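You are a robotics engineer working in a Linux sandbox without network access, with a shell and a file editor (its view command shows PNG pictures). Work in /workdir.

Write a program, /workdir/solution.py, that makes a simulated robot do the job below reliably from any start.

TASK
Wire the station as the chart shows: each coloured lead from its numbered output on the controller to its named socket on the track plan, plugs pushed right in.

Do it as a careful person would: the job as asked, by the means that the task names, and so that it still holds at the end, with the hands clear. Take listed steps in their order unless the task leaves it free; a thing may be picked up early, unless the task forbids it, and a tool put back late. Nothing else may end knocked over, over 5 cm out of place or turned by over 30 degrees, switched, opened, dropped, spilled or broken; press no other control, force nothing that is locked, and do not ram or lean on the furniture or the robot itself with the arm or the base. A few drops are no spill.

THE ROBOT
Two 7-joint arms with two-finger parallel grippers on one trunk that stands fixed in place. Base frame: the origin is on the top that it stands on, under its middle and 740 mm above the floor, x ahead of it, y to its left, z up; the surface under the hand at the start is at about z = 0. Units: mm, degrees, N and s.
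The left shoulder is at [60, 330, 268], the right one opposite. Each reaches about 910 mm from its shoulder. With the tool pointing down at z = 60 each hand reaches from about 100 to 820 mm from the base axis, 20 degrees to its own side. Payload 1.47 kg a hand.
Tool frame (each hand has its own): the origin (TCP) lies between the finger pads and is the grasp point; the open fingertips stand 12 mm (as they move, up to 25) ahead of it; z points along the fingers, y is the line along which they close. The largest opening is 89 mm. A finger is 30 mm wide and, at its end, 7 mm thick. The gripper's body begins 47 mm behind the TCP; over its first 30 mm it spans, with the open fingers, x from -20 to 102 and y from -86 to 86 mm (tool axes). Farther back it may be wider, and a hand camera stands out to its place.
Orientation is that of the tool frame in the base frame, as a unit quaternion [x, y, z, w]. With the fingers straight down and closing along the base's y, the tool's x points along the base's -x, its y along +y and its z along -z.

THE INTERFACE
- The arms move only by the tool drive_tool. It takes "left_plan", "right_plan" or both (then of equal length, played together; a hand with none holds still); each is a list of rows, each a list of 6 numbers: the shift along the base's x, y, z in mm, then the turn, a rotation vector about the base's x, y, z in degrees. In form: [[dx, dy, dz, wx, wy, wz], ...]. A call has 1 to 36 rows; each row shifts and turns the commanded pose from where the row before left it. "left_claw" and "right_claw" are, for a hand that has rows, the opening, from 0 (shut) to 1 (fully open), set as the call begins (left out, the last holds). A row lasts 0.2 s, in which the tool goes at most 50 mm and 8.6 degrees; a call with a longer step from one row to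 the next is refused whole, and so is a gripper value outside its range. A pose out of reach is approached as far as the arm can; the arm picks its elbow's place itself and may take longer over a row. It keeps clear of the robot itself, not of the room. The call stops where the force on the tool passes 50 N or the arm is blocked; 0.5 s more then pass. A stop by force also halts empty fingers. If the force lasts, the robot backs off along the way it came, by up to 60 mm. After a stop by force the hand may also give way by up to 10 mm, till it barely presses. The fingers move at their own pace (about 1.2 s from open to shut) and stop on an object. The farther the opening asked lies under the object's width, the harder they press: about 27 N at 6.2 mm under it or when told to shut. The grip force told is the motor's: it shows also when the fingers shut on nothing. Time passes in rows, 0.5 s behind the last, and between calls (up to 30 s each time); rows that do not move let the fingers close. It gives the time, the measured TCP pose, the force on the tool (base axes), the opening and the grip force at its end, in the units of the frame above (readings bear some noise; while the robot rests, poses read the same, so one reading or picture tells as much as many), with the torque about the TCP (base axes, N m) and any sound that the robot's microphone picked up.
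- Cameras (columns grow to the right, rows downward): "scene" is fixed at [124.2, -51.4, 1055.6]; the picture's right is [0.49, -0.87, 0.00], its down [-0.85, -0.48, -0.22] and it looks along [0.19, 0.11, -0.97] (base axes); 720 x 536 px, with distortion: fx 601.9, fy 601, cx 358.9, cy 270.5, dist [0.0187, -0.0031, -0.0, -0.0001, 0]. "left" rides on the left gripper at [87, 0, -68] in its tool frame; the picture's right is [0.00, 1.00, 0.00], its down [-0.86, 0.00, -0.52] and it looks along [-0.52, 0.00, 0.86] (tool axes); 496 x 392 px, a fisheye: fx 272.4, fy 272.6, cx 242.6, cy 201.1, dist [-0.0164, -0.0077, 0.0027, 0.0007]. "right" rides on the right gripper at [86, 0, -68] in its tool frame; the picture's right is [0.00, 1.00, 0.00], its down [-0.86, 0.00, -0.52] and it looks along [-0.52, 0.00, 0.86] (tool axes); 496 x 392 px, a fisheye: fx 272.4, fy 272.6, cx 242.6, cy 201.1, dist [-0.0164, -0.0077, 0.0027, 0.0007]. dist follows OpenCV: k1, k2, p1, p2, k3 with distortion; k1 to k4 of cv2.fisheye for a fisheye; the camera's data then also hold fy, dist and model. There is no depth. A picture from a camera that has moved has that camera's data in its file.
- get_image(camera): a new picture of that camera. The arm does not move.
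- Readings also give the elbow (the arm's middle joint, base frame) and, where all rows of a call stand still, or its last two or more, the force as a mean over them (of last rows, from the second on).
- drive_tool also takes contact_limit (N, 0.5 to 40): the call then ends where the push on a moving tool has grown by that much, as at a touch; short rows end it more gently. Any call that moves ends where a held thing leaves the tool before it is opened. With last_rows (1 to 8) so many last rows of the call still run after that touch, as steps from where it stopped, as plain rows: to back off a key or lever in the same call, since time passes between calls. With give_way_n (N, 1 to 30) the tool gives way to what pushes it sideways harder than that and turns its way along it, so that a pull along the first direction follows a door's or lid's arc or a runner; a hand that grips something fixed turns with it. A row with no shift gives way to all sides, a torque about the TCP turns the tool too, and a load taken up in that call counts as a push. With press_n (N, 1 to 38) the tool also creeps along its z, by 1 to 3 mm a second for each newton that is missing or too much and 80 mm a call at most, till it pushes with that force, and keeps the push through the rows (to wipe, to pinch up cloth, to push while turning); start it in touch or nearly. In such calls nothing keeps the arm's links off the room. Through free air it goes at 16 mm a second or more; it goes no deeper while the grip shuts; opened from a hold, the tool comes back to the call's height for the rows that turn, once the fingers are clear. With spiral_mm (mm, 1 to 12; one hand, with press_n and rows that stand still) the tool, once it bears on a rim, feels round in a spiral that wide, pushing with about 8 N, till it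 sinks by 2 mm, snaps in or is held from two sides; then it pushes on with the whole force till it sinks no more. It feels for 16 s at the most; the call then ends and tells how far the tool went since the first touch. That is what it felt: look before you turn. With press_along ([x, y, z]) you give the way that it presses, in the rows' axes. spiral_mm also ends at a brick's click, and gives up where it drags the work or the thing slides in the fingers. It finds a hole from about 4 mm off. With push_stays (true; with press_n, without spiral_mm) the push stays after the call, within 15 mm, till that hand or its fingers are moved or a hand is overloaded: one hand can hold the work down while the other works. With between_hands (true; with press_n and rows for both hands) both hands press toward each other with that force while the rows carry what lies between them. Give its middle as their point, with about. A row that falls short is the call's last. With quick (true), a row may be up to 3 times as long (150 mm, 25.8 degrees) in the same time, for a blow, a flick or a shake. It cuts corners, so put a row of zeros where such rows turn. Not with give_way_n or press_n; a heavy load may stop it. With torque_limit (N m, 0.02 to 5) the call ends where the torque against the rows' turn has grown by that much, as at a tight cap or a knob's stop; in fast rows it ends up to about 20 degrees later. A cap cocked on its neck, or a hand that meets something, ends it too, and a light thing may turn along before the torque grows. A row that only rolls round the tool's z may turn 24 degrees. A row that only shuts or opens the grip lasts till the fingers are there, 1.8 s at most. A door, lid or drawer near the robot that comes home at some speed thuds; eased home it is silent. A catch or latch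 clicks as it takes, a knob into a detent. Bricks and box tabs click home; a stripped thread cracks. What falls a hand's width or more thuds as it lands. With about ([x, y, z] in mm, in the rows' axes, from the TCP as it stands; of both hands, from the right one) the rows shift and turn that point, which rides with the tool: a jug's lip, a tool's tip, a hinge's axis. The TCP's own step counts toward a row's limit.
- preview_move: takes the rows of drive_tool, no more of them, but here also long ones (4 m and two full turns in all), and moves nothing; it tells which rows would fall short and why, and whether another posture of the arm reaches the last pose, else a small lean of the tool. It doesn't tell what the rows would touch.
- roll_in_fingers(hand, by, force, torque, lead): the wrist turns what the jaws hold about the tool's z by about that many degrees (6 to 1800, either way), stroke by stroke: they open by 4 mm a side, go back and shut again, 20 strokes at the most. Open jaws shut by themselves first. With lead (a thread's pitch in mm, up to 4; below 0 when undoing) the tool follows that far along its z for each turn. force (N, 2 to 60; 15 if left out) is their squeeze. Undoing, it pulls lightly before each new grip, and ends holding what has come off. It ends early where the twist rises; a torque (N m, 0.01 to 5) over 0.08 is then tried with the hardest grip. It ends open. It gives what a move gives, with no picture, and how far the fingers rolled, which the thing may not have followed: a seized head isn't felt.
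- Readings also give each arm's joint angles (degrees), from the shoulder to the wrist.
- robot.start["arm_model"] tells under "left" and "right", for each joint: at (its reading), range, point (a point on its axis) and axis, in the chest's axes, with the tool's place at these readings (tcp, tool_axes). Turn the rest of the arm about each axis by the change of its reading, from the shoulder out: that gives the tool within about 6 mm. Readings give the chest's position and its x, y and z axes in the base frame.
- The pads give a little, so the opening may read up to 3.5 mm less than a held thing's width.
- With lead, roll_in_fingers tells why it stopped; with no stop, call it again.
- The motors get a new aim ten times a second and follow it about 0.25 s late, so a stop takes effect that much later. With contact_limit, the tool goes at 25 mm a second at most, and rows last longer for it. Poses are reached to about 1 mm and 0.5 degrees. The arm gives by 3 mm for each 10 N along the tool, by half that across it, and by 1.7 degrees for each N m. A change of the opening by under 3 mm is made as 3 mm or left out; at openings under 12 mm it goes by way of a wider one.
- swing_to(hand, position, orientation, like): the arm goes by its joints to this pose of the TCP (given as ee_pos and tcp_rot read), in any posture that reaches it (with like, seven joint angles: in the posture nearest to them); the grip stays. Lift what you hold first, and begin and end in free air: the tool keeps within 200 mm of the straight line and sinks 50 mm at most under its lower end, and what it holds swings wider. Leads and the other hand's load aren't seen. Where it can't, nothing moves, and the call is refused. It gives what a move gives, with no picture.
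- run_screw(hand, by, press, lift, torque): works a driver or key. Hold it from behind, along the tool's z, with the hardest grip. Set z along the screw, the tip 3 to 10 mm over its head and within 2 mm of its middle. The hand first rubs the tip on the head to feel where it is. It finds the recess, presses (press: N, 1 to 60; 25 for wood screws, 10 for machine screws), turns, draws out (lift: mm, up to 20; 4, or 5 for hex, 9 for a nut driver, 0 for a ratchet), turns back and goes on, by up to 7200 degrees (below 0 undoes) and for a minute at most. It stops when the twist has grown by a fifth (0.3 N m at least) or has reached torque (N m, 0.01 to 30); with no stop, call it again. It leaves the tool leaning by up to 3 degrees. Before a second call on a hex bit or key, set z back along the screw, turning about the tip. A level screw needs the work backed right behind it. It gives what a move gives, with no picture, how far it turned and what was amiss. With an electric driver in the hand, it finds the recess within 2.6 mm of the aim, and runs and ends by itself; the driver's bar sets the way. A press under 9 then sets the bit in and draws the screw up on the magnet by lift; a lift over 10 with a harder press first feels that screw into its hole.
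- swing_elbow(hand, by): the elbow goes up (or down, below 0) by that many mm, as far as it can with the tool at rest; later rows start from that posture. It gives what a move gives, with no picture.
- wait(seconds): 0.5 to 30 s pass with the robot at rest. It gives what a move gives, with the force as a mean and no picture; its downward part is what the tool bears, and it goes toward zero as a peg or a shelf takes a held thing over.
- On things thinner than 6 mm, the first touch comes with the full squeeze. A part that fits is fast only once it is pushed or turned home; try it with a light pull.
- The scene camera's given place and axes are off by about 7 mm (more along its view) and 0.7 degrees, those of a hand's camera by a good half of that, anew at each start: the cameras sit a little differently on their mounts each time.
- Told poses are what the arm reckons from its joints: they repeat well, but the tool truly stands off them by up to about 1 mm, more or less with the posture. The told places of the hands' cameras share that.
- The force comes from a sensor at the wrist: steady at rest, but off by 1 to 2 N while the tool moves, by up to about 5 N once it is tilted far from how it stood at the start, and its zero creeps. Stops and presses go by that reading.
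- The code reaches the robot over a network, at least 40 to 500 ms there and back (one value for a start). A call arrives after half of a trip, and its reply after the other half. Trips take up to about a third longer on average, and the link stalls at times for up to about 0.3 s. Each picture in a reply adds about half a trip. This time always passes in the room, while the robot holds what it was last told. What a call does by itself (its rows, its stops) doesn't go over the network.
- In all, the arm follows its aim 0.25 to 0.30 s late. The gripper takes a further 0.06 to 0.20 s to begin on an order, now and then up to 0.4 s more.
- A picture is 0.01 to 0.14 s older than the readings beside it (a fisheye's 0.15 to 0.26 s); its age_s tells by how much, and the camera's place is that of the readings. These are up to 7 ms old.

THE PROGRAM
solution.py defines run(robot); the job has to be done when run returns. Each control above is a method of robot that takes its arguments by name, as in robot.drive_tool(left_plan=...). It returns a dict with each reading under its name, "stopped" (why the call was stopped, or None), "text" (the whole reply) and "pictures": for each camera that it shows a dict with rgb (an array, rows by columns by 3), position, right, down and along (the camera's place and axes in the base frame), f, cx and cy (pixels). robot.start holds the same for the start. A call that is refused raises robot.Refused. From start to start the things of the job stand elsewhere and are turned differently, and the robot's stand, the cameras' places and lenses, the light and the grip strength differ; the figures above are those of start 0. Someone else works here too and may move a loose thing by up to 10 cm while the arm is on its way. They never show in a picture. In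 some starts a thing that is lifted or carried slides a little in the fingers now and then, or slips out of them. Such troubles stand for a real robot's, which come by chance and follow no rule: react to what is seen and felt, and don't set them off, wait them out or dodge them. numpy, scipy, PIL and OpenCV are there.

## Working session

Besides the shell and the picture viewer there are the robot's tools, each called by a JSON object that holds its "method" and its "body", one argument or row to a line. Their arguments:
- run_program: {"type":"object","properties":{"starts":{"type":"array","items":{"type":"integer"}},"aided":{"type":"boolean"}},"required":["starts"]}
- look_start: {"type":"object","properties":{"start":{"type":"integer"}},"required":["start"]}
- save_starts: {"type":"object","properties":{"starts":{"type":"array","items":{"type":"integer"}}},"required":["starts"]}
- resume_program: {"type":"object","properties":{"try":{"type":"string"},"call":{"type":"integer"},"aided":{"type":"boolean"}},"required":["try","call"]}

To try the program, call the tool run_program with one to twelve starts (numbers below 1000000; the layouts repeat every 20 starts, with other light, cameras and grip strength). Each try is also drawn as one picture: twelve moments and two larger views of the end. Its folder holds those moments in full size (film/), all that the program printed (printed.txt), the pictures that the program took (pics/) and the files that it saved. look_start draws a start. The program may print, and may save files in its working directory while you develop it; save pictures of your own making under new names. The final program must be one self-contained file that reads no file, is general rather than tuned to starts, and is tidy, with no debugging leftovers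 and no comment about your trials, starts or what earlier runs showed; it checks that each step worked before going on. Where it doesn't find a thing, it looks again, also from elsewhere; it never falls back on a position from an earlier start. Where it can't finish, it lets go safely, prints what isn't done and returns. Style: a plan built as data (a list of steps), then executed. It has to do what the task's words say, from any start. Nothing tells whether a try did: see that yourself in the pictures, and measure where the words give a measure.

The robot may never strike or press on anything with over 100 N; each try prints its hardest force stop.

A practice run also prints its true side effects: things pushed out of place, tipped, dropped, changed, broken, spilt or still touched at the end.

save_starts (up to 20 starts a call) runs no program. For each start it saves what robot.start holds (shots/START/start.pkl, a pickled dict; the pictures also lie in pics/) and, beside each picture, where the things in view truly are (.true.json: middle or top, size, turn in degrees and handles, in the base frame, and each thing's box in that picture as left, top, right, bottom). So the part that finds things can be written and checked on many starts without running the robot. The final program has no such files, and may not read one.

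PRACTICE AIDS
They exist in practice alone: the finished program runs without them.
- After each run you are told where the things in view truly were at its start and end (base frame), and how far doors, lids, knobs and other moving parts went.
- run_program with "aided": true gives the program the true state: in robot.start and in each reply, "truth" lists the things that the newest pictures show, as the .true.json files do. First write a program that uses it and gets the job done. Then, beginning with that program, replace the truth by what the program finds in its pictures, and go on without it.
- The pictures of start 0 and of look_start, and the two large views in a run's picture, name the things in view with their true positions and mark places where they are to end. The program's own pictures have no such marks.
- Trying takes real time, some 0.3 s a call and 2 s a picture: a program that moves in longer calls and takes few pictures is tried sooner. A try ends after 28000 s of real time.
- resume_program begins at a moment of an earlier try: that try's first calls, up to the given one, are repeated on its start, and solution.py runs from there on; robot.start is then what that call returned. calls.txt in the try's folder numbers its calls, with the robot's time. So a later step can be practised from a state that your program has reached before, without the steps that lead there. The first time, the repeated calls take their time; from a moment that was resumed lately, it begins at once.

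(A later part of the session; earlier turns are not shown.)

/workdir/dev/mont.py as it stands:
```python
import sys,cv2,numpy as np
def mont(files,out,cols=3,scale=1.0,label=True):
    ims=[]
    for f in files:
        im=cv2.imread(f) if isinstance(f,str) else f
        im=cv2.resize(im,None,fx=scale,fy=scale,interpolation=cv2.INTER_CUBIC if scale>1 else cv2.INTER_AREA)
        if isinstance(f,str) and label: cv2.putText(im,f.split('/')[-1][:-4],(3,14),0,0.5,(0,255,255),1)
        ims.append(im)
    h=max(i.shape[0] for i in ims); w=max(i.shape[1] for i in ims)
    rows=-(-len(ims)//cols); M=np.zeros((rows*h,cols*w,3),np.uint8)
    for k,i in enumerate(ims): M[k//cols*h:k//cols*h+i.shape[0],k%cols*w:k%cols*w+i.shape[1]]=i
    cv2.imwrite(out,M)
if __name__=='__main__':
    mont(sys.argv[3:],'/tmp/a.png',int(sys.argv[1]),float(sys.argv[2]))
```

```bash
cd /workdir/dev; cat src/20_plugs.py src/25_room.py
```

```text
# ---------------------------------------------------------------- finding plugs

# Hue in degrees, and the saturations from which a pixel begins to count and fully counts.
TINTS = {"red": (3, 0.25, 0.50), "orange": (22, 0.56, 0.72), "yellow": (47, 0.40, 0.65), "green": (123, 0.15, 0.36),
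         "blue": (221, 0.27, 0.46), "purple": (269, 0.16, 0.36)}
COLOURS = (*TINTS, "white")


@dataclass(eq=False)
class Plug:
    """The middle of a plug's body, its yaw (0 with the pin toward the robot) and how steeply the pin points down."""
    centre: np.ndarray
    yaw: float
    pitch: float = 0.0
    score: float = 0.0

    @property
    def frame(self):
        """x runs along the pin, y is level."""
        return tool_pose([*self.centre, self.yaw, -self.pitch])

    def along(self, distance):
        return self.centre + np.multiply.outer(distance, self.frame.axes[:, 0])

    def changed(self, by):
        """The plug after a change of x, y, z, yaw and pitch."""
        return Plug(self.centre + by[:3], self.yaw + by[3], self.pitch + by[4], self.score)

    def to_base(self, frame):
        return Plug(frame.to_base(self.centre), self.yaw + frame.yaw, self.pitch, self.score)


def board_grey(view, station):
    """The colour of the grey board in a view."""
    spots = station.to_base(level_grid(np.array([85, 0, BOARD_TOP]), 120, 400, 5))
    bare = (np.abs(station.to_local(spots)[..., 1]) > 185) & (view.sample(view.clear(), spots) > 0.99)
    return np.median(view.sample(view.rgb, spots)[bare], 0) * view.grey if bare.sum() > 200 else view.grey


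def colour_likeness(rgb, colour):
    """0 to 1 for each pixel of a picture whose grey board reads 1."""
    rgb = cv2.GaussianBlur(rgb, (0, 0), 0.7)
    hue, saturation, value = cv2.split(cv2.cvtColor(rgb, cv2.COLOR_RGB2HSV))
    if colour == "white":  # a little warmer than glare and metal, and paler than the track plan
        return ramp(rgb @ np.float32([1, 1, -2]), 0.02, 0.15) * ramp(saturation, 0.19, 0.15) * ramp(value, 0.7, 1.05)
    wanted, low, high = TINTS[colour]
    spread = 9 if wanted < 60 else 20
    off = np.abs(wrapped(hue - wanted))
    return ramp(saturation, low, high) * ramp(off, 1.6 * spread, 0.8 * spread) * ramp(value, 0.12, 0.25)


def visible(view, points):
    """Whether points (station axes) show in a view, hidden neither by the fingers nor by the two boxes."""
    sight = points[:, None] + unit(view.camera.at - points)[:, None] * np.arange(5, 80, 6)[:, None]
    return (view.sample(view.clear(), points[None])[0] > 0.9) & (sight[..., 2] > surface_height(sight)).all(1)


def thick_spots(view, likeness, near, reach):
    """Points on the lines of sight to whatever has a colour and is thicker than a cord."""
    grid = level_grid(np.r_[near[:2], 25], reach, reach, 1.5)
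    thick = cv2.morphologyEx(view.sample(likeness, grid), cv2.MORPH_OPEN, cv2.getStructuringElement(cv2.MORPH_ELLIPSE, (5, 5)))
    spots = cv2.GaussianBlur(thick, (0, 0), 4) - cv2.GaussianBlur(thick, (0, 0), 10)
    return grid[tuple(peaks(spots, 0.1, 11)[:12].T)]


# Places along and beside a plug, with weights that add up to 1 where just the plug and its sleeve have the colour.
PROBES = np.array([(ahead, aside, weight / (len(aheads) * len(asides))) for aheads, asides, weight in (
    ((-10, -5, 0, 5, 10), (-4, 0, 4), 0.75), ((-17, -21, -25), (0,), 0.25), ((-12, -4, 4, 12), (-11, 11), -0.5),
    ((-22, 22), (-7, 7), -0.35), ((21, 25), (-2, 2), -0.25)) for ahead in aheads for aside in asides])


def guess_plug(views, likenesses, view, spot):
    """The plug that best explains a spot of one view in all of them. One that lies flat is preferred."""
    heights = np.arange(6.0, 111, 2)
    centres = view.camera.at + np.outer((heights - view.camera.at[2]) / (spot - view.camera.at)[2], spot - view.camera.at)
    lifts = heights - surface_height(centres) - HALF_WIDTH
    possible = (lifts > -1) & visible(view, centres)
    if not possible.any():
        return Plug(spot, 0.0)
    centres, lifts = centres[possible], lifts[possible]
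    pitches, yaws = (grid.ravel() for grid in np.meshgrid([-25, 0, 25, 50, 75], np.arange(0, 360, 15)))
    axes = tool_pose(np.c_[np.zeros((len(yaws), 3)), yaws, -pitches]).axes[..., 0]
    total, count = 0, 0
    for other, likeness in zip(views, likenesses):
        aside = unit(np.cross(axes, (centres - other.camera.at)[:, None]))
        points = centres[:, None, None] + PROBES[:, :1] * axes[:, None] + PROBES[:, 1:2] * aside[:, :, None]
        scores = other.sample(likeness, points.reshape(-1, len(PROBES), 3)) @ PROBES[:, 2]
        shows = visible(other, centres)[:, None]
        total, count = total + shows * scores.reshape(len(centres), -1), count + shows
    scores = total / count - 0.05 * (lifts[:, None] > 1) - 0.05 * (pitches != 0) - 0.1 * (count < len(views))
    height, direction = np.unravel_index(scores.argmax(), scores.shape)
    return Plug(centres[height], yaws[direction], pitches[direction], scores.max())


def plug_outline(view, plug, pixels):
    """How far each pixel lies inside the coloured part of a plug, in pixels."""
    depth = np.full(len(pixels), -np.inf)
    for rings in (((HALF_BODY - 0.3, 5.7), (0.3 - HALF_BODY, 5.7)), ((-HALF_BODY, 3.4), (-HALF_BODY - SLEEVE - 6, 1.4))):
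        corners = [(ahead, y, z) for ahead, half in rings for y in (-half, half) for z in (-half, half)]
        corners = view.project(plug.frame.to_base(corners))
        hull = corners[cv2.convexHull(corners.astype(np.float32), returnPoints=False)[:, 0]]
        edges = np.roll(hull, -1, 0) - hull
        inward = np.c_[-edges[:, 1], edges[:, 0]] / np.linalg.norm(edges, axis=1)[:, None]
        depth = np.maximum(depth, (pixels @ inward.T - (hull * inward).sum(1)).min(1))
    return depth


def fit_plug(views, colour, guess, freedom):
    """Fit a plug's outline to views. `freedom` lists the changes by which it may well differ from the guess."""
    def moved(amounts):
        return guess.changed(amounts @ freedom)

    amounts = np.zeros(len(freedom))
    likenesses = [colour_likeness(view.rgb, colour) for view in views]
    for margin, blur in ((9, 2.0), (3.5, 0.0)):
        plug, patches = moved(amounts), []
        for view, likeness in zip(views, likenesses):
            scale = view.picture["f"] / np.linalg.norm(plug.centre - view.camera.at)
            mask = np.zeros(likeness.shape, np.uint8)
            ends = view.project(plug.along([HALF_BODY - 4, -HALF_BODY]))
            cv2.line(mask, *ends.round().astype(int).tolist(), 1, int(2 * scale * (HALF_WIDTH + 1 + margin)))
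            rows, columns = np.nonzero(mask * view.clear())
            soft = cv2.GaussianBlur(likeness, (0, 0), blur * scale + 0.3)
            patches.append((view, np.c_[columns, rows], soft[rows, columns], 0.5 + 0.6 * blur * scale, scale))

        def outlines(plug):
            return [0.5 + 0.5 * np.tanh(plug_outline(view, plug, pixels) / (2 * width))
                    for view, pixels, _, width, _ in patches]

        def misses(values):
            parts = [(drawn - seen) / scale for drawn, (*_, seen, _, scale) in zip(outlines(moved(values)), patches)]
            return np.concatenate(parts + [values])

        amounts = least_squares(lambda values: misses(values - 1), amounts + 1, diff_step=0.01, max_nfev=25).x - 1
    plug = moved(amounts)
    plug.score = min(np.minimum(drawn, seen).sum() / (np.maximum(drawn, seen).sum() + 20)
                     for drawn, (*_, seen, _, _) in zip(outlines(plug), patches))
    return plug


SLIDING, TUMBLING = np.diag([15.0, 15, 8, 30, 20])[[0, 1, 3]], np.diag([15.0, 15, 8, 30, 20])


def find_plugs(views, colour, near, reach, count, known):
    """The likeliest loose plugs of a colour round a point. `known` lists the corners of things to be overlooked."""
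    likenesses = [colour_likeness(view.rgb, colour) * view.clear(known) for view in views]
    guesses = [guess_plug(views, likenesses, view, spot)
               for view, likeness in zip(views, likenesses) for spot in thick_spots(view, likeness, near, reach)]
    found, taken = [], []
    for guess in sorted(guesses, key=lambda guess: -guess.score):
        if len(found) == count or guess.score < 0.45:
            break
        showing = [view for view in views if visible(view, guess.centre[None])[0]]
        if all(np.linalg.norm(guess.centre - place) > 14 for place in taken):
            plug = fit_plug(showing, colour, guess, TUMBLING if len(showing) > 1 else SLIDING)
            note("  plug?", colour, len(showing), plug.centre.round(1), "yaw %.1f pitch %.1f  %.2f %.2f" % (plug.yaw, plug.pitch, guess.score, plug.score))
            taken.append(guess.centre)
            if plug.score > 0.55:
                found.append(replace(plug, score=(plug.score + guess.score) / 2))
    return found


# ---------------------------------------------------------------- kinematics and clearance

class Chain:
    """An arm's kinematics, for arrays of postures."""

    def __init__(self, start, hand):
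        model = start["arm_model"][hand]
        chest = Pose(np.array(start["chest position"]), np.array(start["chest axes"]).T)
        self.zero = np.array(model["at"])
        self.low, self.high = np.array(model["range"]).T
        self.points = chest.to_base(model["point"])
        self.spins = np.array([unit(chest.axes @ axis) for axis in model["axis"]])
        self.crosses = np.array([np.cross(np.eye(3), axis) for axis in self.spins])
        self.tool = Pose(chest.to_base(model["tcp"]), chest.axes @ np.array(model["tool_axes"]).T)

    def forward(self, joints):
        """The tool's pose, and a point and the direction of each joint's axis."""
        angles = np.radians(joints - self.zero)[..., None, None]
        turns = np.eye(3) + np.sin(angles) * self.crosses + (1 - np.cos(angles)) * (self.crosses @ self.crosses)
        axes, shift, points, spins = np.zeros(joints.shape[:-1] + (3, 3)) + np.eye(3), 0, [], []
        for index, (point, spin) in enumerate(zip(self.points, self.spins)):
            points.append(axes @ point + shift)
            spins.append(axes @ spin)
            axes = axes @ turns[..., index, :, :]
            shift = points[-1] - axes @ point
        return Pose(axes @ self.tool.at + shift, axes @ self.tool.axes), np.stack(points, -2), np.stack(spins, -2)

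    def solve(self, joints, goal, rounds):
        """The joints that reach a pose by the least motion, as the arm itself picks them, and whether they do."""
        for _ in range(rounds):
            tool, points, spins = self.forward(joints)
            twist = np.cross(tool.axes, goal.axes, axis=-2).sum(-1) / 2
            error = np.concatenate([(goal.at - tool.at) / 300, twist], -1)
            rates = np.concatenate([np.cross(spins, tool.at[..., None, :] - points) / 300, spins], -1)
            change = rates @ np.linalg.solve(rates.swapaxes(-1, -2) @ rates + 1e-3 * np.eye(6), error[..., None])
            joints = np.clip(joints + np.clip(np.degrees(change[..., 0]), -25, 25), self.low, self.high)
        return joints, (np.linalg.norm(error, axis=-1) < 0.02) & ((tool.axes * goal.axes).sum((-1, -2)) > 2)

    def follow(self, joints, stances):
        """The postures along a path of stances (its steps on the first axis), and whether all are reached."""
        postures, reached = [], True
        for stance in stances:
            joints, fine = self.solve(joints, tool_pose(stance), 3)
            postures.append(joints)
            reached = reached & fine
        return np.array(postures), reached

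    def strain(self, joints):
        """0 in an easy posture, 1 at a joint's limit or where the arm can hardly move some way."""
        tool, points, spins = self.forward(joints)
        rates = np.concatenate([np.cross(spins, tool.at[..., None, :] - points) / 300, spins], -1)
        agility = np.sqrt(np.abs(np.linalg.det(rates.swapaxes(-1, -2) @ rates)))
        slack = np.minimum(joints - self.low, self.high - joints).min(-1)
        return np.maximum(ramp(slack, 22, 3), ramp(agility, 0.6, 0.1))

    def links(self, joints):
        """The tool's pose, and the middles of the balls (of LINK_RADII) that cover the arm's links."""
        tool, points, spins = self.forward(joints)
        shoulder, upper, elbow, wrist, flange = (points[..., index, :] for index in (1, 2, 3, 4, 6))
        bend = wrist + ((elbow - wrist) * spins[..., 4, :]).sum(-1, keepdims=True) * spins[..., 4, :]
        balls = [shoulder + (upper - shoulder) * share for share in (0.3, 0.65)] + [elbow]
        balls += [bend + (wrist - bend) * share for share in (0.1, 0.33, 0.56, 0.78, 1)]
        balls += [flange - tool.axes[..., 2] * back for back in (97, 50, 5)]
        return tool, np.stack(balls, -2)


LINK_RADII = np.array([60, 60, 75, 55, 50, 50, 55, 60, 46, 44, 42])


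def hand_balls(opening):
    """Rows of x, y, z (tool axes), radius and wanted room, for balls that cover the hand."""
    gap, balls = opening / 2, []
    for side in (-1, 1):
        balls += [(x, side * (gap + 3.5), FINGERTIP - 3.5, 3, 2) for x in (-11.5, 0, 11.5)]
        balls += [(x, side * (gap + 7), z, 6.5, 3) for x in (-8.5, 8.5) for z in (5, -12)]
        balls += [(0, side * (gap + y), z, 13, 6) for y, z in ((18, -32), (38, -52), (38, -70))]
        balls += [(0, side * y, z, radius, 8) for y, z, radius in ((12, -67, 22), (27, -90, 28), (16, -122, 37))]
        balls += [(x, side * 9, z, 9, 10) for x, z in ((95, -68), (107, -83), (79, -74))]
    return np.array(balls + [(88, 0, -92, 14, 10), (62, 0, -106, 12, 10)], float)


def block(frame, low, high, rounding=0.0):
    """An obstacle as one row: middle, axes, half sizes and rounding."""
    low, high = np.array(low, float), np.array(high, float)
    return np.r_[frame.to_base((low + high) / 2), frame.axes.ravel(), (high - low) / 2, rounding]


def furniture(station):
    """What stands fast round the arms."""
    chart = Pose(station.to_base([250, 0, 90]), station.axes @ turn("y", 30))
    boom = Pose(np.array([0.0, 0, 110]), turn("y", -15))
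    return [block(station, low, high) for low, high in (
        ((-900, -900, -99), (900, 900, 0)), BOARD, CONTROLLER, TRACK_PLAN,
        ((248, -295, 0), (420, 295, 90)), ((420, -900, 0), (500, 900, 900)), ((-900, -900, 0), (900, -780, 900)),
        ((-200, -780, 0), (300, -470, 120)), ((-200, 445, 0), (300, 900, 35)))] + [
        block(chart, (0, -255, 0), (30, 255, 300)), block(boom, (-35, -35, 0), (35, 35, 650)),
        block(BASE, (-50, -50, 0), (50, 50, 70)), block(BASE, (0, -35, 0), (88, 35, 125))]


def plug_block(plug, cord=0.0):
    return block(plug.frame, (-HALF_BODY - cord, -HALF_WIDTH, -HALF_WIDTH), (HALF_BODY, HALF_WIDTH, HALF_WIDTH))


def distances(points, blocks):
    """How far each point lies from the nearest block."""
    points, nearest = points.astype(np.float32), np.inf
    for row in np.array(blocks, np.float32):
        outside = np.maximum(np.abs((points - row[:3]) @ row[3:12].reshape(3, 3)) - row[12:15], 0)
        nearest = np.minimum(nearest, np.sqrt(np.einsum("...i,...i", outside, outside)) - row[15])
    return nearest


def hand_crowding(tool, opening, blocks):
    """0 where the hand has room to spare, 1 or more where it touches a block."""
    balls = hand_balls(opening)
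    room = distances(tool.to_base(balls[:, :3]), blocks) - balls[:, 3]
    return np.maximum(1 - room / balls[:, 4], 0).max(-1)


def arm_crowding(chain, joints, blocks):
    """The same for the links, also among themselves."""
    tool, links = chain.links(joints)
    room = (distances(links, blocks) - LINK_RADII).min(-1)
    ends = np.concatenate([links[..., 6:, :], tool.to_base([(0, 0, -85), (0, 0, -15), (90, 0, -78)])], -2)
    column = chain.points[0] - np.outer([0, 80, 160, 230], UP)
    trunk = np.concatenate([links[..., :2, :], np.broadcast_to(column, joints.shape[:-1] + (4, 3))], -2)
    apart = np.linalg.norm(ends[..., None, :] - trunk[..., None, :, :], axis=-1).min(-1)
    own_room = (apart - 65 - np.r_[LINK_RADII[6:], 55, 35, 28]).min(-1)
    return np.maximum(1 - np.minimum(room, own_room) / 30, 0)


def penalty(*levels):
    """A cost that grows with each level and bars any that reaches 1."""
    return sum(np.where(level < 1, level ** 2, np.inf) for level in levels)
```

```bash
cd /workdir/dev; cat src/30_arm.py src/35_route.py
```

```text
# ---------------------------------------------------------------- the arms

PARKED = np.array([-20.0, -35, 0, 130, 0, 90, -140])
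SEEDS = np.random.default_rng(0).uniform([-50, -60, -70, 70, -120, 20, -170], [110, 30, 70, 160, 120, 130, 170], (90, 7))


def rows_between(start, goal, speed):
    """Equal rows from one pose to another; speed 1 is nearly the most that a row allows."""
    step = start.step_to(goal)
    count = int(np.ceil(max(np.linalg.norm(step[:3]) / 46, np.linalg.norm(step[3:]) / 8.2, 1e-6) / speed))
    return [step / count] * count


class Arm:
    """One arm with its hand and camera. `aim` is the commanded pose, `pose` the measured one."""

    def __init__(self, robot, hand):
        self.robot, self.hand, self.side = robot, hand, SIDE[hand]
        self.chain = Chain(robot.start, hand)
        self.mount, self.grey = np.zeros(6), np.full(3, 100.0)
        self.station = Pose(np.array([180.0, 30, 0]), np.eye(3))  # the nearest it can stand, until it has been seen
        self.read(robot.start)
        self.aim = self.pose

    def read(self, reply):
        self.pose = Pose(np.array(reply[f"{self.hand}_ee_pos"], float),
                         Rotation.from_quat(reply[f"{self.hand}_tcp_rot"]).as_matrix())
        self.joints = np.array(reply[f"{self.hand}_joint angles"], float)
        self.force = np.array(reply[f"{self.hand}_contact_force"], float)
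        self.opening = reply[f"{self.hand}_opening"]
        self.stopped = reply["stopped"]
        self.snapped = "snap" in reply["text"].partition("heard:")[2].split("\n")[0]

    def drive(self, rows, opening=None, **options):
        """Play rows; returns why they were stopped, or None."""
        if opening is not None:
            options[f"{self.hand}_claw"] = min(opening / 89, 1.0)
        for first in range(0, len(rows), 36):
            part = rows[first:first + 36]
            self.read(self.robot.drive_tool(**{f"{self.hand}_plan": np.array(part).tolist()}, **options))
            for row in part:
                self.aim = self.aim.stepped(row)
            if self.stopped or "press_n" in options or np.linalg.norm(self.aim.at - self.pose.at) > 12:
                self.aim = self.pose
            if self.stopped:
                break
        return self.stopped

    def move(self, *stances, speed=1.0, **options):
        goals = [tool_pose(stance) for stance in stances]
        legs = zip([self.aim] + goals, goals)
        return self.drive([row for start, goal in legs for row in rows_between(start, goal, speed)], **options)

    def settle(self, stance):
        """Take up what the tool still lacks of a stance."""
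        lack = stance[:3] - self.pose.at
        if np.linalg.norm(lack) > 0.6:
            self.drive([np.r_[np.clip(lack, -3, 3), 0, 0, 0], np.zeros(6)])

    def grip(self, opening):
        self.drive([np.zeros(6)], opening)

    def swing(self, joints):
        goal = self.chain.forward(joints)[0]
        self.read(self.robot.swing_to(hand=self.hand, position=goal.at.tolist(), like=joints.tolist(),
                                      orientation=Rotation.from_matrix(goal.axes).as_quat().tolist()))
        self.aim = self.pose if self.stopped else goal

    def look(self):
        picture = self.robot.get_image(camera=self.hand)["pictures"][self.hand]
        return View(picture, self.pose, self.opening, self.mount, self.grey)

    def blocks(self, joints):
        """This arm in a posture, as obstacles for the other one."""
        tool, links = self.chain.links(joints)
        balls = [*zip(links, LINK_RADII), (tool.to_base([20, 0, -60]), 100)]
        foot = self.chain.points[0] * [1, 1, 0]
        return [block(BASE, at, at, radius + 25) for at, radius in balls] + [block(BASE, foot, self.chain.points[0], 70)]

    def posture_cost(self, joints, blocks):
        return penalty(arm_crowding(self.chain, joints, blocks), self.chain.strain(joints))

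    def postures(self, stance, blocks, count):
        """Different postures that reach a stance, the roomiest first, and their costs."""
        joints, reached = self.chain.solve(np.vstack([self.joints, SEEDS]), tool_pose(stance), 25)
        joints = joints[reached]
        costs = self.posture_cost(joints, blocks) + (np.abs(joints - self.joints) / 500).sum(-1) ** 2 / 3
        chosen = []
        for index in np.argsort(costs):
            if np.isfinite(costs[index]) and all(np.abs(joints[index] - joints[other]).max() > 18 for other in chosen):
                chosen.append(index)
        return joints[chosen[:count]], costs[chosen[:count]]

    def way_to(self, goal, blocks):
        """Postures between which the joints can move evenly to a goal without touching anything, or None."""
        def crowding(joints):
            hand = hand_crowding(self.chain.forward(joints)[0], self.opening, blocks)
            return np.maximum(hand, arm_crowding(self.chain, joints, blocks))

        allowed = max(0.7, crowding(np.array([self.joints, goal])).max() + 0.05)
        middle = (self.joints + goal) / 2
        for count, spread in ((1, 0), (60, 15), (200, 35), (400, 60)):
            vias = middle + np.random.default_rng(spread).normal(0, spread, (count, 7))
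            vias = np.clip(vias, self.chain.low + 8, self.chain.high - 8)
            path = np.concatenate([np.linspace(self.joints, vias, 12), np.linspace(vias, goal, 12)])
            length = np.linalg.norm(np.diff(self.chain.links(path)[1], axis=0), axis=-1).sum(0).max(-1)
            costs = np.where(crowding(path).max(0) <= allowed, length, np.inf)
            if np.isfinite(costs.min()):
                return [vias[costs.argmin()], goal] if spread else [goal]
        return None

    def travel(self, goal, blocks):
        """Bring the empty hand to a posture."""
        way = self.way_to(goal, blocks)
        if way is None:
            raise Trouble(f"the {self.hand} arm finds no free way")
        for via in way:
            pieces = int(np.ceil((np.abs(via - self.joints) / [50, 50, 50, 50, 70, 70, 120]).max()))
            for joints in np.linspace(self.joints, via, pieces + 1)[1:]:
                self.swing(joints)
                if self.stopped:
                    raise Trouble(f"the {self.hand} arm was stopped on its way")


# ---------------------------------------------------------------- planning how to take a plug and where to bring it

# The angle from the fingers to the pin. The hand leans back to pick a plug up and forward to plug it in.
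PLUGGING_SLANTS = (20, 25, 30, 35, 42)
LAYING_SLANTS = (35, 55, 75, 90, -90, -70)
CARRY_HEIGHT = 155.0
RELEASE_OPENING = 23.0


@dataclass
class Hold:
    """Where a plug's middle is in tool axes, and its slant."""
    centre: np.ndarray
    slant: float

    @classmethod
    def ideal(cls, slant):
        """Held so that one corner of the fingertips clears the board, and the other the socket."""
        upward, _, ahead = turn("y", abs(slant)).T
        front, rear = np.array([HALF_FINGER, 0, FINGERTIP]), np.array([-HALF_FINGER, 0, FINGERTIP])
        centre = (front @ ahead + 3.5 - HALF_BODY) * ahead + (rear @ upward + HALF_WIDTH - 1) * upward
        return cls(centre * [np.sign(slant), 1, 1], slant)

    def stance_for(self, plug):
        """The stance that puts the held plug where another one is."""
        lean = np.sign(self.slant) * (90 - plug.pitch) - self.slant
        return stance_with(self.centre, plug.centre, plug.yaw + 180 * (self.slant < 0), lean)

    def plug(self, tool):
        yaw, lean = tool.stance[3:]
        pitch = 90 - np.sign(self.slant) * (lean + self.slant)
        return Plug(tool.to_base(self.centre), yaw + 180 * (self.slant < 0), pitch)


@dataclass
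class Route:
    """How an arm takes a plug: its posture over the plug, the slant, and how far the hand is yawed from the plug."""
    cost: float
    arm: Arm
    posture: np.ndarray
    slant: float
    skew: float


def grip_opening(skew):
    return 22 + 0.3 * abs((skew + 45) % 90 - 45)


def lifted(stance):
    return raised(stance, np.maximum(CARRY_HEIGHT - stance[..., 2], 0))


def carry_path(start, ends):
    """Up, across and down, from a stance to each of several."""
    ends = ends.copy()
    ends[..., 3] = start[3] + wrapped(ends[..., 3] - start[3])
    start = np.broadcast_to(start, ends.shape)
    return np.concatenate([np.linspace(start, lifted(start), 4)[1:], np.linspace(lifted(start), lifted(ends), 15)[1:],
                           np.linspace(lifted(ends), ends, 4)[1:]])


def delivery_costs(arm, joints, start, ends, blocks):
    """The cost of carrying a plug to each end stance (columns) from each posture at the start (rows)."""
    path = carry_path(start, ends)
    postures, reached = arm.chain.follow(np.repeat(joints[:, None], len(ends), 1), path)
    hand = hand_crowding(tool_pose(path[2:]), RELEASE_OPENING, blocks).max(0)
    twist = np.abs(wrapped(ends[:, 3] - start[3])) / 181
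    costs = arm.posture_cost(postures[2::2], blocks).max(0) + arm.posture_cost(postures[-1], blocks)
    return np.where(reached, costs + penalty(hand, twist), np.inf)


def routes(arm, plug, goals, slants, blocks):
    """The best route for each slant that can bring a plug to one of some goals."""
    skews = np.array([0, -10, 10, -20, 20, -30, 30] if plug.pitch < 70 else [0, 90, 180, -90])
    for slant in slants:
        hold = Hold.ideal(slant)
        starts = [hold.stance_for(replace(plug, yaw=plug.yaw + skew)) for skew in skews]
        grip_costs = [penalty(hand_crowding(tool_pose(raised(start, [1, 15])), grip_opening(skew), blocks).max())
                      + (skew % 90 > 0) * (skew / 25) ** 2 for skew, start in zip(skews, starts)]
        ends = np.array([hold.stance_for(goal) for goal in goals])
        ends = ends[hand_crowding(tool_pose(ends), RELEASE_OPENING, blocks) < 1]
        for choice in np.argsort(grip_costs)[:3]:
            if not np.isfinite(grip_costs[choice]) or not len(ends):
                break
            start = starts[choice]
            joints, costs = arm.postures(start, blocks, 8)
            if len(joints):
                costs = costs + delivery_costs(arm, joints, start, ends, blocks).min(1) + grip_costs[choice]
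                if np.isfinite(costs.min()):
                    above = arm.chain.follow(joints[costs.argmin()], np.linspace(start, lifted(start), 4))[0][-1]
                    yield Route(costs.min(), arm, above, slant, skews[choice])
                    break
```

```bash
cd /workdir/dev; cat src/50_job.py; cat dbg.py 2>/dev/null || cat src/dbg.py; cat load.py tr.sh ed.py
```

```text
# ---------------------------------------------------------------- the job

CHART = {"blue": ("output 1", "LOOP"), "yellow": ("output 2", "YARD"), "red": ("output 3", "MAIN"),
         "white": ("output 4", "EAST"), "green": ("output 5", "WEST"), "orange": ("output 6", "LAMPS"),
         "purple": ("output 7", "SIGNAL")}
SEARCH_PLACES = np.array([(50, 0), (40, 200), (40, -200), (40, 380), (40, -380), (-110, 170), (-110, -170)], float)
HOPS = ((0, 0), (-2.5, 0), (2.5, 0), (-5, 0), (5, 0), (-1.2, 2.2), (1.2, -2.2))
CORD_REACH = 275.0


def seated_plug(socket, yaw=0.0):
    return Plug(np.array(SOCKETS[socket]) + HALF_BODY * UP, yaw, 90.0)


class Job:
    """What is known of the station, and the steps of wiring it. Plugs are kept in station axes."""

    def __init__(self, robot):
        self.arms = [Arm(robot, hand) for hand in SIDE]
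        self.loose = {colour: [] for colour in COLOURS}
        self.seated = {colour: {} for colour in COLOURS}

    # ---- moving about

    def obstacles(self, arm, but=None, parked=False):
        blocks = furniture(arm.station)
        for colour in COLOURS:
            blocks += [plug_block(plug.to_base(arm.station), SLEEVE * (plug.pitch > 70))
                       for plug in [*self.loose[colour], *self.seated[colour].values()] if plug is not but]
        for other in self.arms:
            if other is not arm:
                blocks += other.blocks(PARKED if parked else other.joints)
        return blocks

    def airspace(self, arm):
        """The obstacles of a travelling hand, which also stays over the cords."""
        return self.obstacles(arm) + [block(arm.station, (-60, -460, 0), (230, 460, 105))]

    def park(self, arm):
        if np.abs(arm.joints - PARKED).max() > 10:
            arm.travel(PARKED, self.airspace(arm))

    def make_way(self, arm):
        for other in self.arms:
            if other is not arm:
                self.park(other)

    def look_from(self, arm, at, yaws, lean):
        """A view with the camera at a point (station axes), at the most comfortable of some yaws."""
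        self.make_way(arm)
        blocks, choices = self.airspace(arm), []
        for yaw in yaws:
            stance = stance_with(CAMERA, arm.station.to_base(at), arm.station.yaw + yaw, lean)
            if hand_crowding(tool_pose(stance), arm.opening, blocks) < 1:
                choices += zip(*arm.postures(stance, blocks, 1))
        if not choices:
            raise Trouble(f"the {arm.hand} camera cannot get to its viewpoint")
        arm.travel(min(choices, key=lambda choice: choice[1])[0], blocks)
        arm.drive([np.zeros(6)])
        return arm.look()

    # ---- looking

    def lookalikes(self, arm, colour):
        """What has a lead's colour but is no loose plug: its seated end, and the white feet of the arms."""
        feet = [box_corners(arm.station.to_local(other.chain.points[0] * [1, 1, 0.1]), 60, 30) for other in self.arms]
        return feet + [box_corners(plug.centre + 4 * UP, 9, 19) for plug in self.seated[colour].values()]

    def survey(self, arm):
        """Find the station, learn how the camera sits on its mount, and find the leads on this arm's side."""
        side = arm.side
        views = [self.look_from(arm, (110, side * 60 - 30, 400), [side * 10], 15)]
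        station = find_station(views[0])
        if station is None:
            raise Trouble("the station is not in view")
        arm.station = station
        for x, y, z, yaw, lean in ((70, 40, 270, 70, 10), (80, 130, 250, -15, 35), (-20, -130, 250, 20, -15)):
            views.append(self.look_from(arm, (x, side * y, z), [side * yaw], lean))
        arm.mount, arm.station = calibrate(views, station)
        arm.grey = board_grey(views[0].remounted(arm.mount), arm.station)
        near = np.array([30, side * 300, 260])
        views = [self.look_from(arm, near, [side * 30], 15).within(arm.station)]
        for colour in COLOURS:
            found = self.loose[colour] + find_plugs(views, colour, near, 150, 2, self.lookalikes(arm, colour))
            self.loose[colour] = sorted(found, key=lambda plug: -plug.score)[:2]

    def plugs_near(self, place, colour):
        """The loose plugs of a colour round a place, seen from two sides."""
        arm = min(self.arms, key=lambda arm: -arm.side * place[1])
        views = [self.look_from(arm, (np.clip(place[0] + 25, -80, 170), place[1] + arm.side * aside, 230),
                                arm.side * np.array([0, 30, 60, 90]), 15).within(arm.station) for aside in (-55, 65)]
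        return find_plugs(views, colour, place, 150, 2 - len(self.seated[colour]), self.lookalikes(arm, colour))

    def sight(self, colour):
        """Find a lead's loose plugs again, first where they were last."""
        known = self.loose[colour]
        last = known[0].centre[:2] if known else SEARCH_PLACES[0]
        for place in [last, *sorted(SEARCH_PLACES, key=lambda place: np.linalg.norm(place - last))]:
            found = self.plugs_near(place, colour)
            if found and np.linalg.norm(found[0].centre[:2] - place) > 80:
                found = self.plugs_near(found[0].centre[:2], colour)
            if found:
                unseen = [plug for plug in known[1:] if np.linalg.norm(plug.centre[:2] - place) > 120]
                self.loose[colour] = (sorted(found, key=lambda plug: abs(plug.centre[1])) + unseen)[:2]
                return
        raise Trouble(f"no loose {colour} plug shows")

    # ---- handling a plug

    def best_route(self, plug, goals, slants):
        found = [route for arm in self.arms
                 for route in routes(arm, plug.to_base(arm.station), [goal.to_base(arm.station) for goal in goals],
                                     slants, self.obstacles(arm, plug, parked=True))]
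        note(' | '.join('%s %.2f s%d k%d' % (r.arm.hand[0], r.cost, r.slant, r.skew) for r in sorted(found, key=lambda r: r.cost)[:4]))
        return min(found, key=lambda route: route.cost, default=None)

    def pick(self, route, colour, plug):
        """Take a loose plug; returns how it is held."""
        arm, hold = route.arm, Hold.ideal(route.slant)
        self.make_way(arm)
        arm.travel(route.posture, self.airspace(arm))
        expected = plug.to_base(arm.station)
        arm.move(raised(hold.stance_for(replace(expected, yaw=expected.yaw + route.skew)), 55), opening=45, speed=0.7)
        seen = fit_plug([arm.look()], colour, expected, SLIDING)
        note("  close look", (seen.centre - expected.centre).round(1), "%.1f %.2f" % (seen.yaw - expected.yaw, seen.score))
        if seen.score < 0.5 or np.linalg.norm(seen.centre - expected.centre) > 7 or abs(seen.yaw - expected.yaw) > 12:
            raise Trouble(f"the {colour} plug is no longer where it was")
        stance = hold.stance_for(replace(seen, yaw=seen.yaw + route.skew))
        arm.move(raised(stance, 45), opening=grip_opening(route.skew))
        arm.move(raised(stance, 14), speed=0.4)
        arm.move(stance, speed=0.05, contact_limit=4)
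        note("  down to", (arm.pose.at - stance[:3]).round(1), "stopped" * bool(arm.stopped))
        if arm.pose.at[2] > stance[2] + 5:
            raise Trouble("the fingers met something over the plug")
        arm.grip(0)
        if not 10 < arm.opening < 13.5:
            raise Trouble("the fingers did not close on the plug")
        self.loose[colour] = [other for other in self.loose[colour] if other is not plug]
        return replace(hold, centre=arm.pose.to_local(seen.centre) * [1, 0, 1])

    def carry(self, arm, hold, goals):
        """Bring the held plug over the goal that is easiest to get to; returns the stance that puts it there."""
        start = arm.aim.stance
        ends = np.array([hold.stance_for(goal.to_base(arm.station)) for goal in goals])
        costs = delivery_costs(arm, arm.joints[None], start, raised(ends, 1.5), self.obstacles(arm))[0]
        if not np.isfinite(costs.min()):
            raise Trouble("there is no way to carry the plug")
        path = carry_path(start, ends[costs.argmin()])
        note("  carry yaw %.0f cost %.2f" % (path[-1][3], costs.min()))
        if arm.move(*path[:-3], speed=0.8) or arm.opening < 9:
            raise Trouble("the plug was lost or held back on its way")
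        return path[-1]

    def push_home(self, arm, seat):
        """Push the held plug into the socket under it, feeling for the hole in small hops, until it snaps."""
        level = turn("z", seat[3])[:, :2]
        for hop in HOPS:
            aim = seat + np.r_[level @ hop, 0, 0]
            arm.move(raised(aim, PIN + 3), speed=0.1, contact_limit=10)
            arm.settle(raised(aim, PIN + 3))
            arm.move(raised(aim, -10), speed=0.035, contact_limit=22)
            short = arm.pose.at[2] - seat[2]
            note("  hop", hop, "short %.1f" % short, ((arm.pose.at - seat[:3]) @ level).round(1), "SNAP" * arm.snapped)
            if not arm.snapped and short < PIN - 1.5:
                arm.move(np.r_[arm.pose.at[:2], seat[2] - 14, seat[3:]], speed=0.035, contact_limit=32)
                note("   harder short %.1f" % (arm.pose.at[2] - seat[2]), "SNAP" * arm.snapped)
            if arm.snapped:
                return
            if arm.opening < 9:
                break
            arm.move(np.r_[arm.pose.at[:2], seat[2] + PIN + 4, seat[3:]], speed=0.1)
        raise Trouble("the plug does not go in")

    def let_go(self, arm):
        """Open the fingers, draw them off the plug and rise."""
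        arm.grip(RELEASE_OPENING)
        back = arm.aim.stance - np.r_[arm.aim.axes[:, 2] * 40, 0, 0]
        arm.drive([np.r_[-arm.aim.axes[:, 2] * 4, 0, 0, 0]])
        for _ in range(2):
            if not arm.move(back, speed=0.2, contact_limit=6):
                break
        arm.look()
        arm.move(lifted(back), speed=0.2, contact_limit=6)

    def resting_places(self, colour, side):
        """Free places beside the boxes where a plug can be laid down within reach of its other end."""
        places = [Plug(np.array([x, side * y, BOARD_TOP + HALF_WIDTH]), yaw)
                  for x in (0, 50) for y in (215, 250) for yaw in (0, -side * 30, -side * 60)]
        return [place for place in places
                if all(np.linalg.norm(place.centre - plug.centre) < CORD_REACH for plug in self.seated[colour].values())
                and all(np.linalg.norm(place.centre - plug.centre) > 32 for plugs in self.loose.values() for plug in plugs)]

    def lay_down(self, arm, hold, colour, places):
        end = self.carry(arm, hold, places)
        arm.move(raised(end, 20), speed=0.4)
        arm.move(raised(end, 0.5), speed=0.06, contact_limit=4)

    def connect(self, colour, socket):
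        """Bring one end of a lead into a socket."""
        sockets = [seated_plug(socket, yaw) for yaw in range(-180, 180, 15)]
        for attempt in range(6):
            arm = hold = None
            try:
                self.sight(colour)
                plug = self.loose[colour][0]
                places = self.resting_places(colour, np.sign(plug.centre[1]))
                route = self.best_route(plug, sockets, PLUGGING_SLANTS)
                direct = route is not None
                route = route or self.best_route(plug, places, LAYING_SLANTS)
                if route is None:
                    raise Trouble("no way to take the plug")
                arm = route.arm
                hold = self.pick(route, colour, plug)
                if direct:
                    seat = self.carry(arm, hold, sockets)
                    arm.look()
                    arm.move(raised(seat, PIN + 15), speed=0.4)
                    arm.look()
                    self.push_home(arm, seat)
                    self.seated[colour][socket] = seated_plug(socket, seat[3] - arm.station.yaw)
                    self.let_go(arm)
                    return
            except Trouble as trouble:
                note("TROUBLE", trouble)
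            if hold is not None:
                if arm.opening > 9:
                    self.lay_down(arm, hold, colour, places)
                self.loose[colour].insert(0, hold.plug(arm.pose.within(arm.station)))
            if arm is not None:
                self.let_go(arm)
        raise Trouble(f"the {colour} lead is not in {socket}")


def run(robot):
    job = Job(robot)
    for arm in job.arms:
        job.survey(arm)
    for colour, *sockets in [('red','MAIN','output 3'),('green','WEST','output 5'),('blue','output 1','LOOP'),('white','output 4','EAST'),('purple','output 7','SIGNAL'),('yellow','YARD','output 2'),('orange','LAMPS','output 6')]:
        for socket in sockets:
            note("==", colour, socket)
            job.connect(colour, socket)
    for arm in job.arms:
        job.park(arm)
    job.look_from(job.arms[0], (70, 0, 300), [0, 30], 20)
    job.park(job.arms[0])
# ---- development logging
import pickle, time as _time, traceback
LOG = []
_trace = open('trace.txt', 'w')
def note(*a):
    print(*a, file=_trace); _trace.flush()
_drive, _look, _swing, _read = Arm.drive, Arm.look, Arm.swing, Arm.read
_N = [0, 0.0]
def _fmt(v): return ' '.join('%.1f' % x for x in v)
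def _r(self, reply):
    _read(self, reply); _N[1] = reply['t']; self.text = reply['text']
def _d(self, rows, opening=None, **o):
    want = self.aim
    for r in rows: want = want.stepped(r)
    s = _drive(self, rows, opening, **o); _N[0] += -(-len(rows) // 36)
    e = want.step_to(self.pose)
    note('   .%d t%.0f %s n=%d %s at %s err %s/%.1f F %s op %.1f J %s %s' % (_N[0], _N[1], self.hand[0], len(rows), {k: v for k, v in o.items() if k != 'press_along'} or '', _fmt(self.pose.at), _fmt(e[:3]), np.linalg.norm(e[3:]), _fmt(self.force), self.opening, self.joints.round().astype(int).tolist(), (s or '')[:90]))
    if 'press_n' in o or 'sound' in self.text.lower() or 'heard' in self.text.lower(): note('      text:', ' '.join(l for l in self.text.split('\n') if not l.startswith(('left_', 'right_', 'chest', 't:')))[:500])
    return s
def _l(self):
    v = _look(self); _N[0] += 1
    LOG.append(dict(hand=self.hand, picture=v.picture, at=v.tool.at, axes=v.tool.axes, opening=v.opening, mount=self.mount.copy(), grey=self.grey.copy(), joints=self.joints, station=(self.station.at, self.station.axes)))
    note('   .%d %s look #%d' % (_N[0], self.hand[0], len(LOG) - 1))
    return v
def _s(self, joints):
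    _swing(self, joints); _N[0] += 1
    note('   .%d t%.0f %s swing at %s J %s off %.1f %s' % (_N[0], _N[1], self.hand[0], _fmt(self.pose.at), self.joints.round().astype(int).tolist(), np.abs(joints - self.joints).max(), self.stopped or ''))
Arm.drive, Arm.look, Arm.swing, Arm.read = _d, _l, _s, _r
_run = run
def run(robot):
    try: _run(robot)
    except Exception as e:
        note(traceback.format_exc()); print('EXC', repr(e)[:200])
    finally:
        pickle.dump(LOG, open('log.pkl', 'wb')); print('cpu %.0f t %.0f calls %d' % (_time.process_time(), _N[1], _N[0]))
import glob,pickle,time,json,re,sys
for _f in sorted(glob.glob('/workdir/dev/src/*.py')): exec(compile(open(_f).read(),_f,'exec'))
from mont import mont
def note(*a): print(*a)
np.set_printoptions(precision=2,suppress=True,linewidth=170)
def views(run):
    L=pickle.load(open(glob.glob(f'/workdir/runs/{run}/log.pkl')[0],'rb')); out=[]
    for e in L:
        v=View(e['picture'],Pose(e['at'],e['axes']),e['opening'],e['mount'],e.get('grey',np.full(3,100.))); v.hand=e['hand']; v.mount=e['mount']; v.station=None if e['station'] is None else Pose(*e['station']); v.joints=e.get('joints')
        out.append(v)
    return out
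def bgr(a): return np.clip(a,0,255).astype(np.uint8)[:,:,::-1].copy()
def show(run,idx,cols=4,scale=1.0,crop=None):
    V=views(run); ims=[]
    for i in idx:
        im=bgr(V[i].picture['rgb'])
        if crop: im=im[crop[0]:crop[1],crop[2]:crop[3]].copy()
        cv2.putText(im,'#%d'%i,(3,14),0,0.5,(0,255,255),1); ims.append(im)
    mont(ims,'/tmp/a.png',cols,scale)
#!/bin/bash
# brief trace
cut -c1-${2:-170} /workdir/runs/$1/trace.txt | grep -v " swing .*off [0-9]\.[0-9] $" | grep -v -E "^   \.[0-9]+ t[0-9]+ . n=[0-9]+  at.*\] $" | grep -v "contact_limit': 3}" | sed -e 's/\(left\|right\) joints allow a turn about the tool.s z of: \[[^]]*\]//' 
def sub(f,a,b,n=1):
    f='/workdir/dev/'+f; s=open(f).read(); assert a in s,(f,a); assert n!=1 or s.count(a)==1,('many',f,a); open(f,'w').write(s.replace(a,b))
def between(f,a,b,new):
    f='/workdir/dev/'+f; s=open(f).read(); i=s.index(a); j=s.index(b,i) if b else len(s); open(f,'w').write(s[:i]+new+s[j:])
```

{"method": "run_program", "body": {
  "starts": [0,7,17]
}}

```text
start 0: the program ran to its end; ended at 545 s after 358 calls; force stops 0; side effects: none; picture: runs/011_start0/film.png
truly, at the start (base frame, mm): red lead middle [347.0, -247.0, 14.0]; red plug middle [237.0, -226.0, 18.0], turned 88.0 degrees; red plug middle [236.0, -259.0, 18.0], turned 88.0 degrees; blue lead middle [366.0, 230.0, 14.0]; blue plug middle [257.0, 250.0, 18.0], turned 88.0 degrees; blue plug middle [255.0, 217.0, 18.0], turned 88.0 degrees; yellow lead middle [341.0, -388.0, 14.0]; yellow plug middle [232.0, -366.0, 18.0], turned 88.0 degrees; yellow plug middle [231.0, -399.0, 18.0], turned 88.0 degrees; green lead middle [363.0, 162.0, 14.0]; green plug middle [254.0, 183.0, 18.0], turned 88.0 degrees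; green plug middle [253.0, 150.0, 18.0], turned 88.0 degrees; white lead middle [369.0, 296.0, 14.0]; white plug middle [259.0, 317.0, 18.0], turned 88.0 degrees; white plug middle [258.0, 284.0, 18.0], turned 88.0 degrees; purple lead middle [344.0, -318.0, 14.0]
truly, at the end (base frame, mm): red lead middle [315.0, -75.0, 81.0]; red plug middle [364.0, -43.0, 51.0], turned 87.0 degrees; red plug middle [253.0, 3.0, 61.0], turned 133.0 degrees; blue lead middle [368.0, 38.0, 67.0]; blue plug middle [404.0, -39.0, 52.0], turned 27.0 degrees; blue plug middle [255.0, 88.0, 62.0], turned 85.0 degrees; yellow lead middle [341.0, -388.0, 14.0]; yellow plug middle [232.0, -366.0, 18.0], turned 88.0 degrees; yellow plug middle [231.0, -399.0, 18.0], turned 88.0 degrees; green lead middle [324.0, 0.0, 69.0]; green plug middle [249.0, -80.0, 62.0], turned -33.0 degrees; green plug middle [367.0, 42.0, 52.0], turned 42.0 degrees; white lead middle [323.0, 42.0, 78.0]; white plug middle [263.0, 157.0, 18.0], turned 35.0 degrees; white plug middle [251.0, -38.0, 61.0], turned 103.0 degrees; purple lead middle [344.0, -318.0, 14.0]
EXC Trouble('the white lead is not in EAST')
cpu 22 t 545 calls 358

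start 7: the program ran to its end; ended at 1266 s after 465 calls; force stops 0; side effects: none; picture: runs/011_start7/film.png
truly, at the start (base frame, mm): red lead middle [288.0, -150.0, 14.0]; red plug middle [178.0, -134.0, 18.0], turned 90.0 degrees; red plug middle [178.0, -166.0, 18.0], turned 90.0 degrees; blue lead middle [288.0, 327.0, 14.0]; blue plug middle [178.0, 343.0, 18.0], turned 90.0 degrees; blue plug middle [178.0, 311.0, 18.0], turned 90.0 degrees; yellow lead middle [289.0, -290.0, 14.0]; yellow plug middle [178.0, -274.0, 18.0], turned 90.0 degrees; yellow plug middle [178.0, -306.0, 18.0], turned 90.0 degrees; green lead middle [288.0, 260.0, 14.0]; green plug middle [178.0, 276.0, 18.0], turned 90.0 degrees; green plug middle [178.0, 243.0, 18.0], turned 90.0 degrees; white lead middle [288.0, 394.0, 14.0]; white plug middle [178.0, 410.0, 18.0], turned 90.0 degrees; white plug middle [178.0, 377.0, 18.0], turned 90.0 degrees; purple lead middle [289.0, -220.0, 14.0]
truly, at the end (base frame, mm): red lead middle [238.0, 44.0, 54.0]; red plug middle [297.0, 56.0, 52.0], turned 89.0 degrees; red plug middle [184.0, 97.0, 61.0], turned -180.0 degrees; blue lead middle [294.0, 139.0, 78.0]; blue plug middle [336.0, 60.0, 54.0], turned 90.0 degrees; blue plug middle [184.0, 181.0, 61.0], turned 150.0 degrees; yellow lead middle [289.0, -290.0, 14.0]; yellow plug middle [178.0, -274.0, 18.0], turned 90.0 degrees; yellow plug middle [178.0, -307.0, 18.0], turned 90.0 degrees; green lead middle [292.0, 54.0, 77.0]; green plug middle [184.0, 13.0, 61.0], turned 45.0 degrees; green plug middle [297.0, 140.0, 52.0], turned 89.0 degrees; white lead middle [234.0, 159.0, 57.0]; white plug middle [185.0, 315.0, 18.0], turned 15.0 degrees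; white plug middle [184.0, 55.0, 61.0], turned 75.0 degrees; purple lead middle [289.0, -220.0, 14.0]
EXC Trouble('the white lead is not in EAST')
cpu 28 t 1265 calls 465

start 17: the program ran to its end; ended at 1545 s after 838 calls; force stops 0; side effects: none; picture: runs/011_start17/film.png
truly, at the start (base frame, mm): red lead middle [392.0, -87.0, 14.0]; red plug middle [281.0, -76.0, 18.0], turned 93.0 degrees; red plug middle [283.0, -109.0, 18.0], turned 93.0 degrees; blue lead middle [368.0, 390.0, 14.0]; blue plug middle [258.0, 400.0, 18.0], turned 93.0 degrees; blue plug middle [259.0, 367.0, 18.0], turned 93.0 degrees; yellow lead middle [399.0, -227.0, 14.0]; yellow plug middle [288.0, -216.0, 18.0], turned 93.0 degrees; yellow plug middle [290.0, -249.0, 18.0], turned 93.0 degrees; green lead middle [372.0, 322.0, 14.0]; green plug middle [261.0, 334.0, 18.0], turned 93.0 degrees; green plug middle [263.0, 301.0, 18.0], turned 93.0 degrees; white lead middle [365.0, 456.0, 14.0]; white plug middle [254.0, 467.0, 18.0], turned 93.0 degrees; white plug middle [256.0, 434.0, 18.0], turned 93.0 degrees; purple lead middle [396.0, -157.0, 14.0]
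truly, at the end (base frame, mm): red lead middle [331.0, 97.0, 58.0]; red plug middle [391.0, 118.0, 52.0], turned 90.0 degrees; red plug middle [276.0, 154.0, 61.0], turned 138.0 degrees; blue lead middle [379.0, 203.0, 74.0]; blue plug middle [430.0, 125.0, 52.0], turned 95.0 degrees; blue plug middle [272.0, 238.0, 62.0], turned 167.0 degrees; yellow lead middle [362.0, 88.0, 81.0]; yellow plug middle [463.0, 37.0, 51.0], turned 106.0 degrees; yellow plug middle [274.0, 196.0, 61.0], turned 122.0 degrees; green lead middle [298.0, 168.0, 69.0]; green plug middle [280.0, 71.0, 62.0], turned 109.0 degrees; green plug middle [386.0, 203.0, 52.0], turned 170.0 degrees; white lead middle [307.0, 25.0, 79.0]; white plug middle [395.0, 33.0, 51.0], turned 17.0 degrees; white plug middle [278.0, 112.0, 61.0], turned 122.0 degrees; purple lead middle [395.0, 13.0, 75.0]
EXC Trouble('the orange lead is not in output 6')
cpu 42 t 1545 calls 838
```

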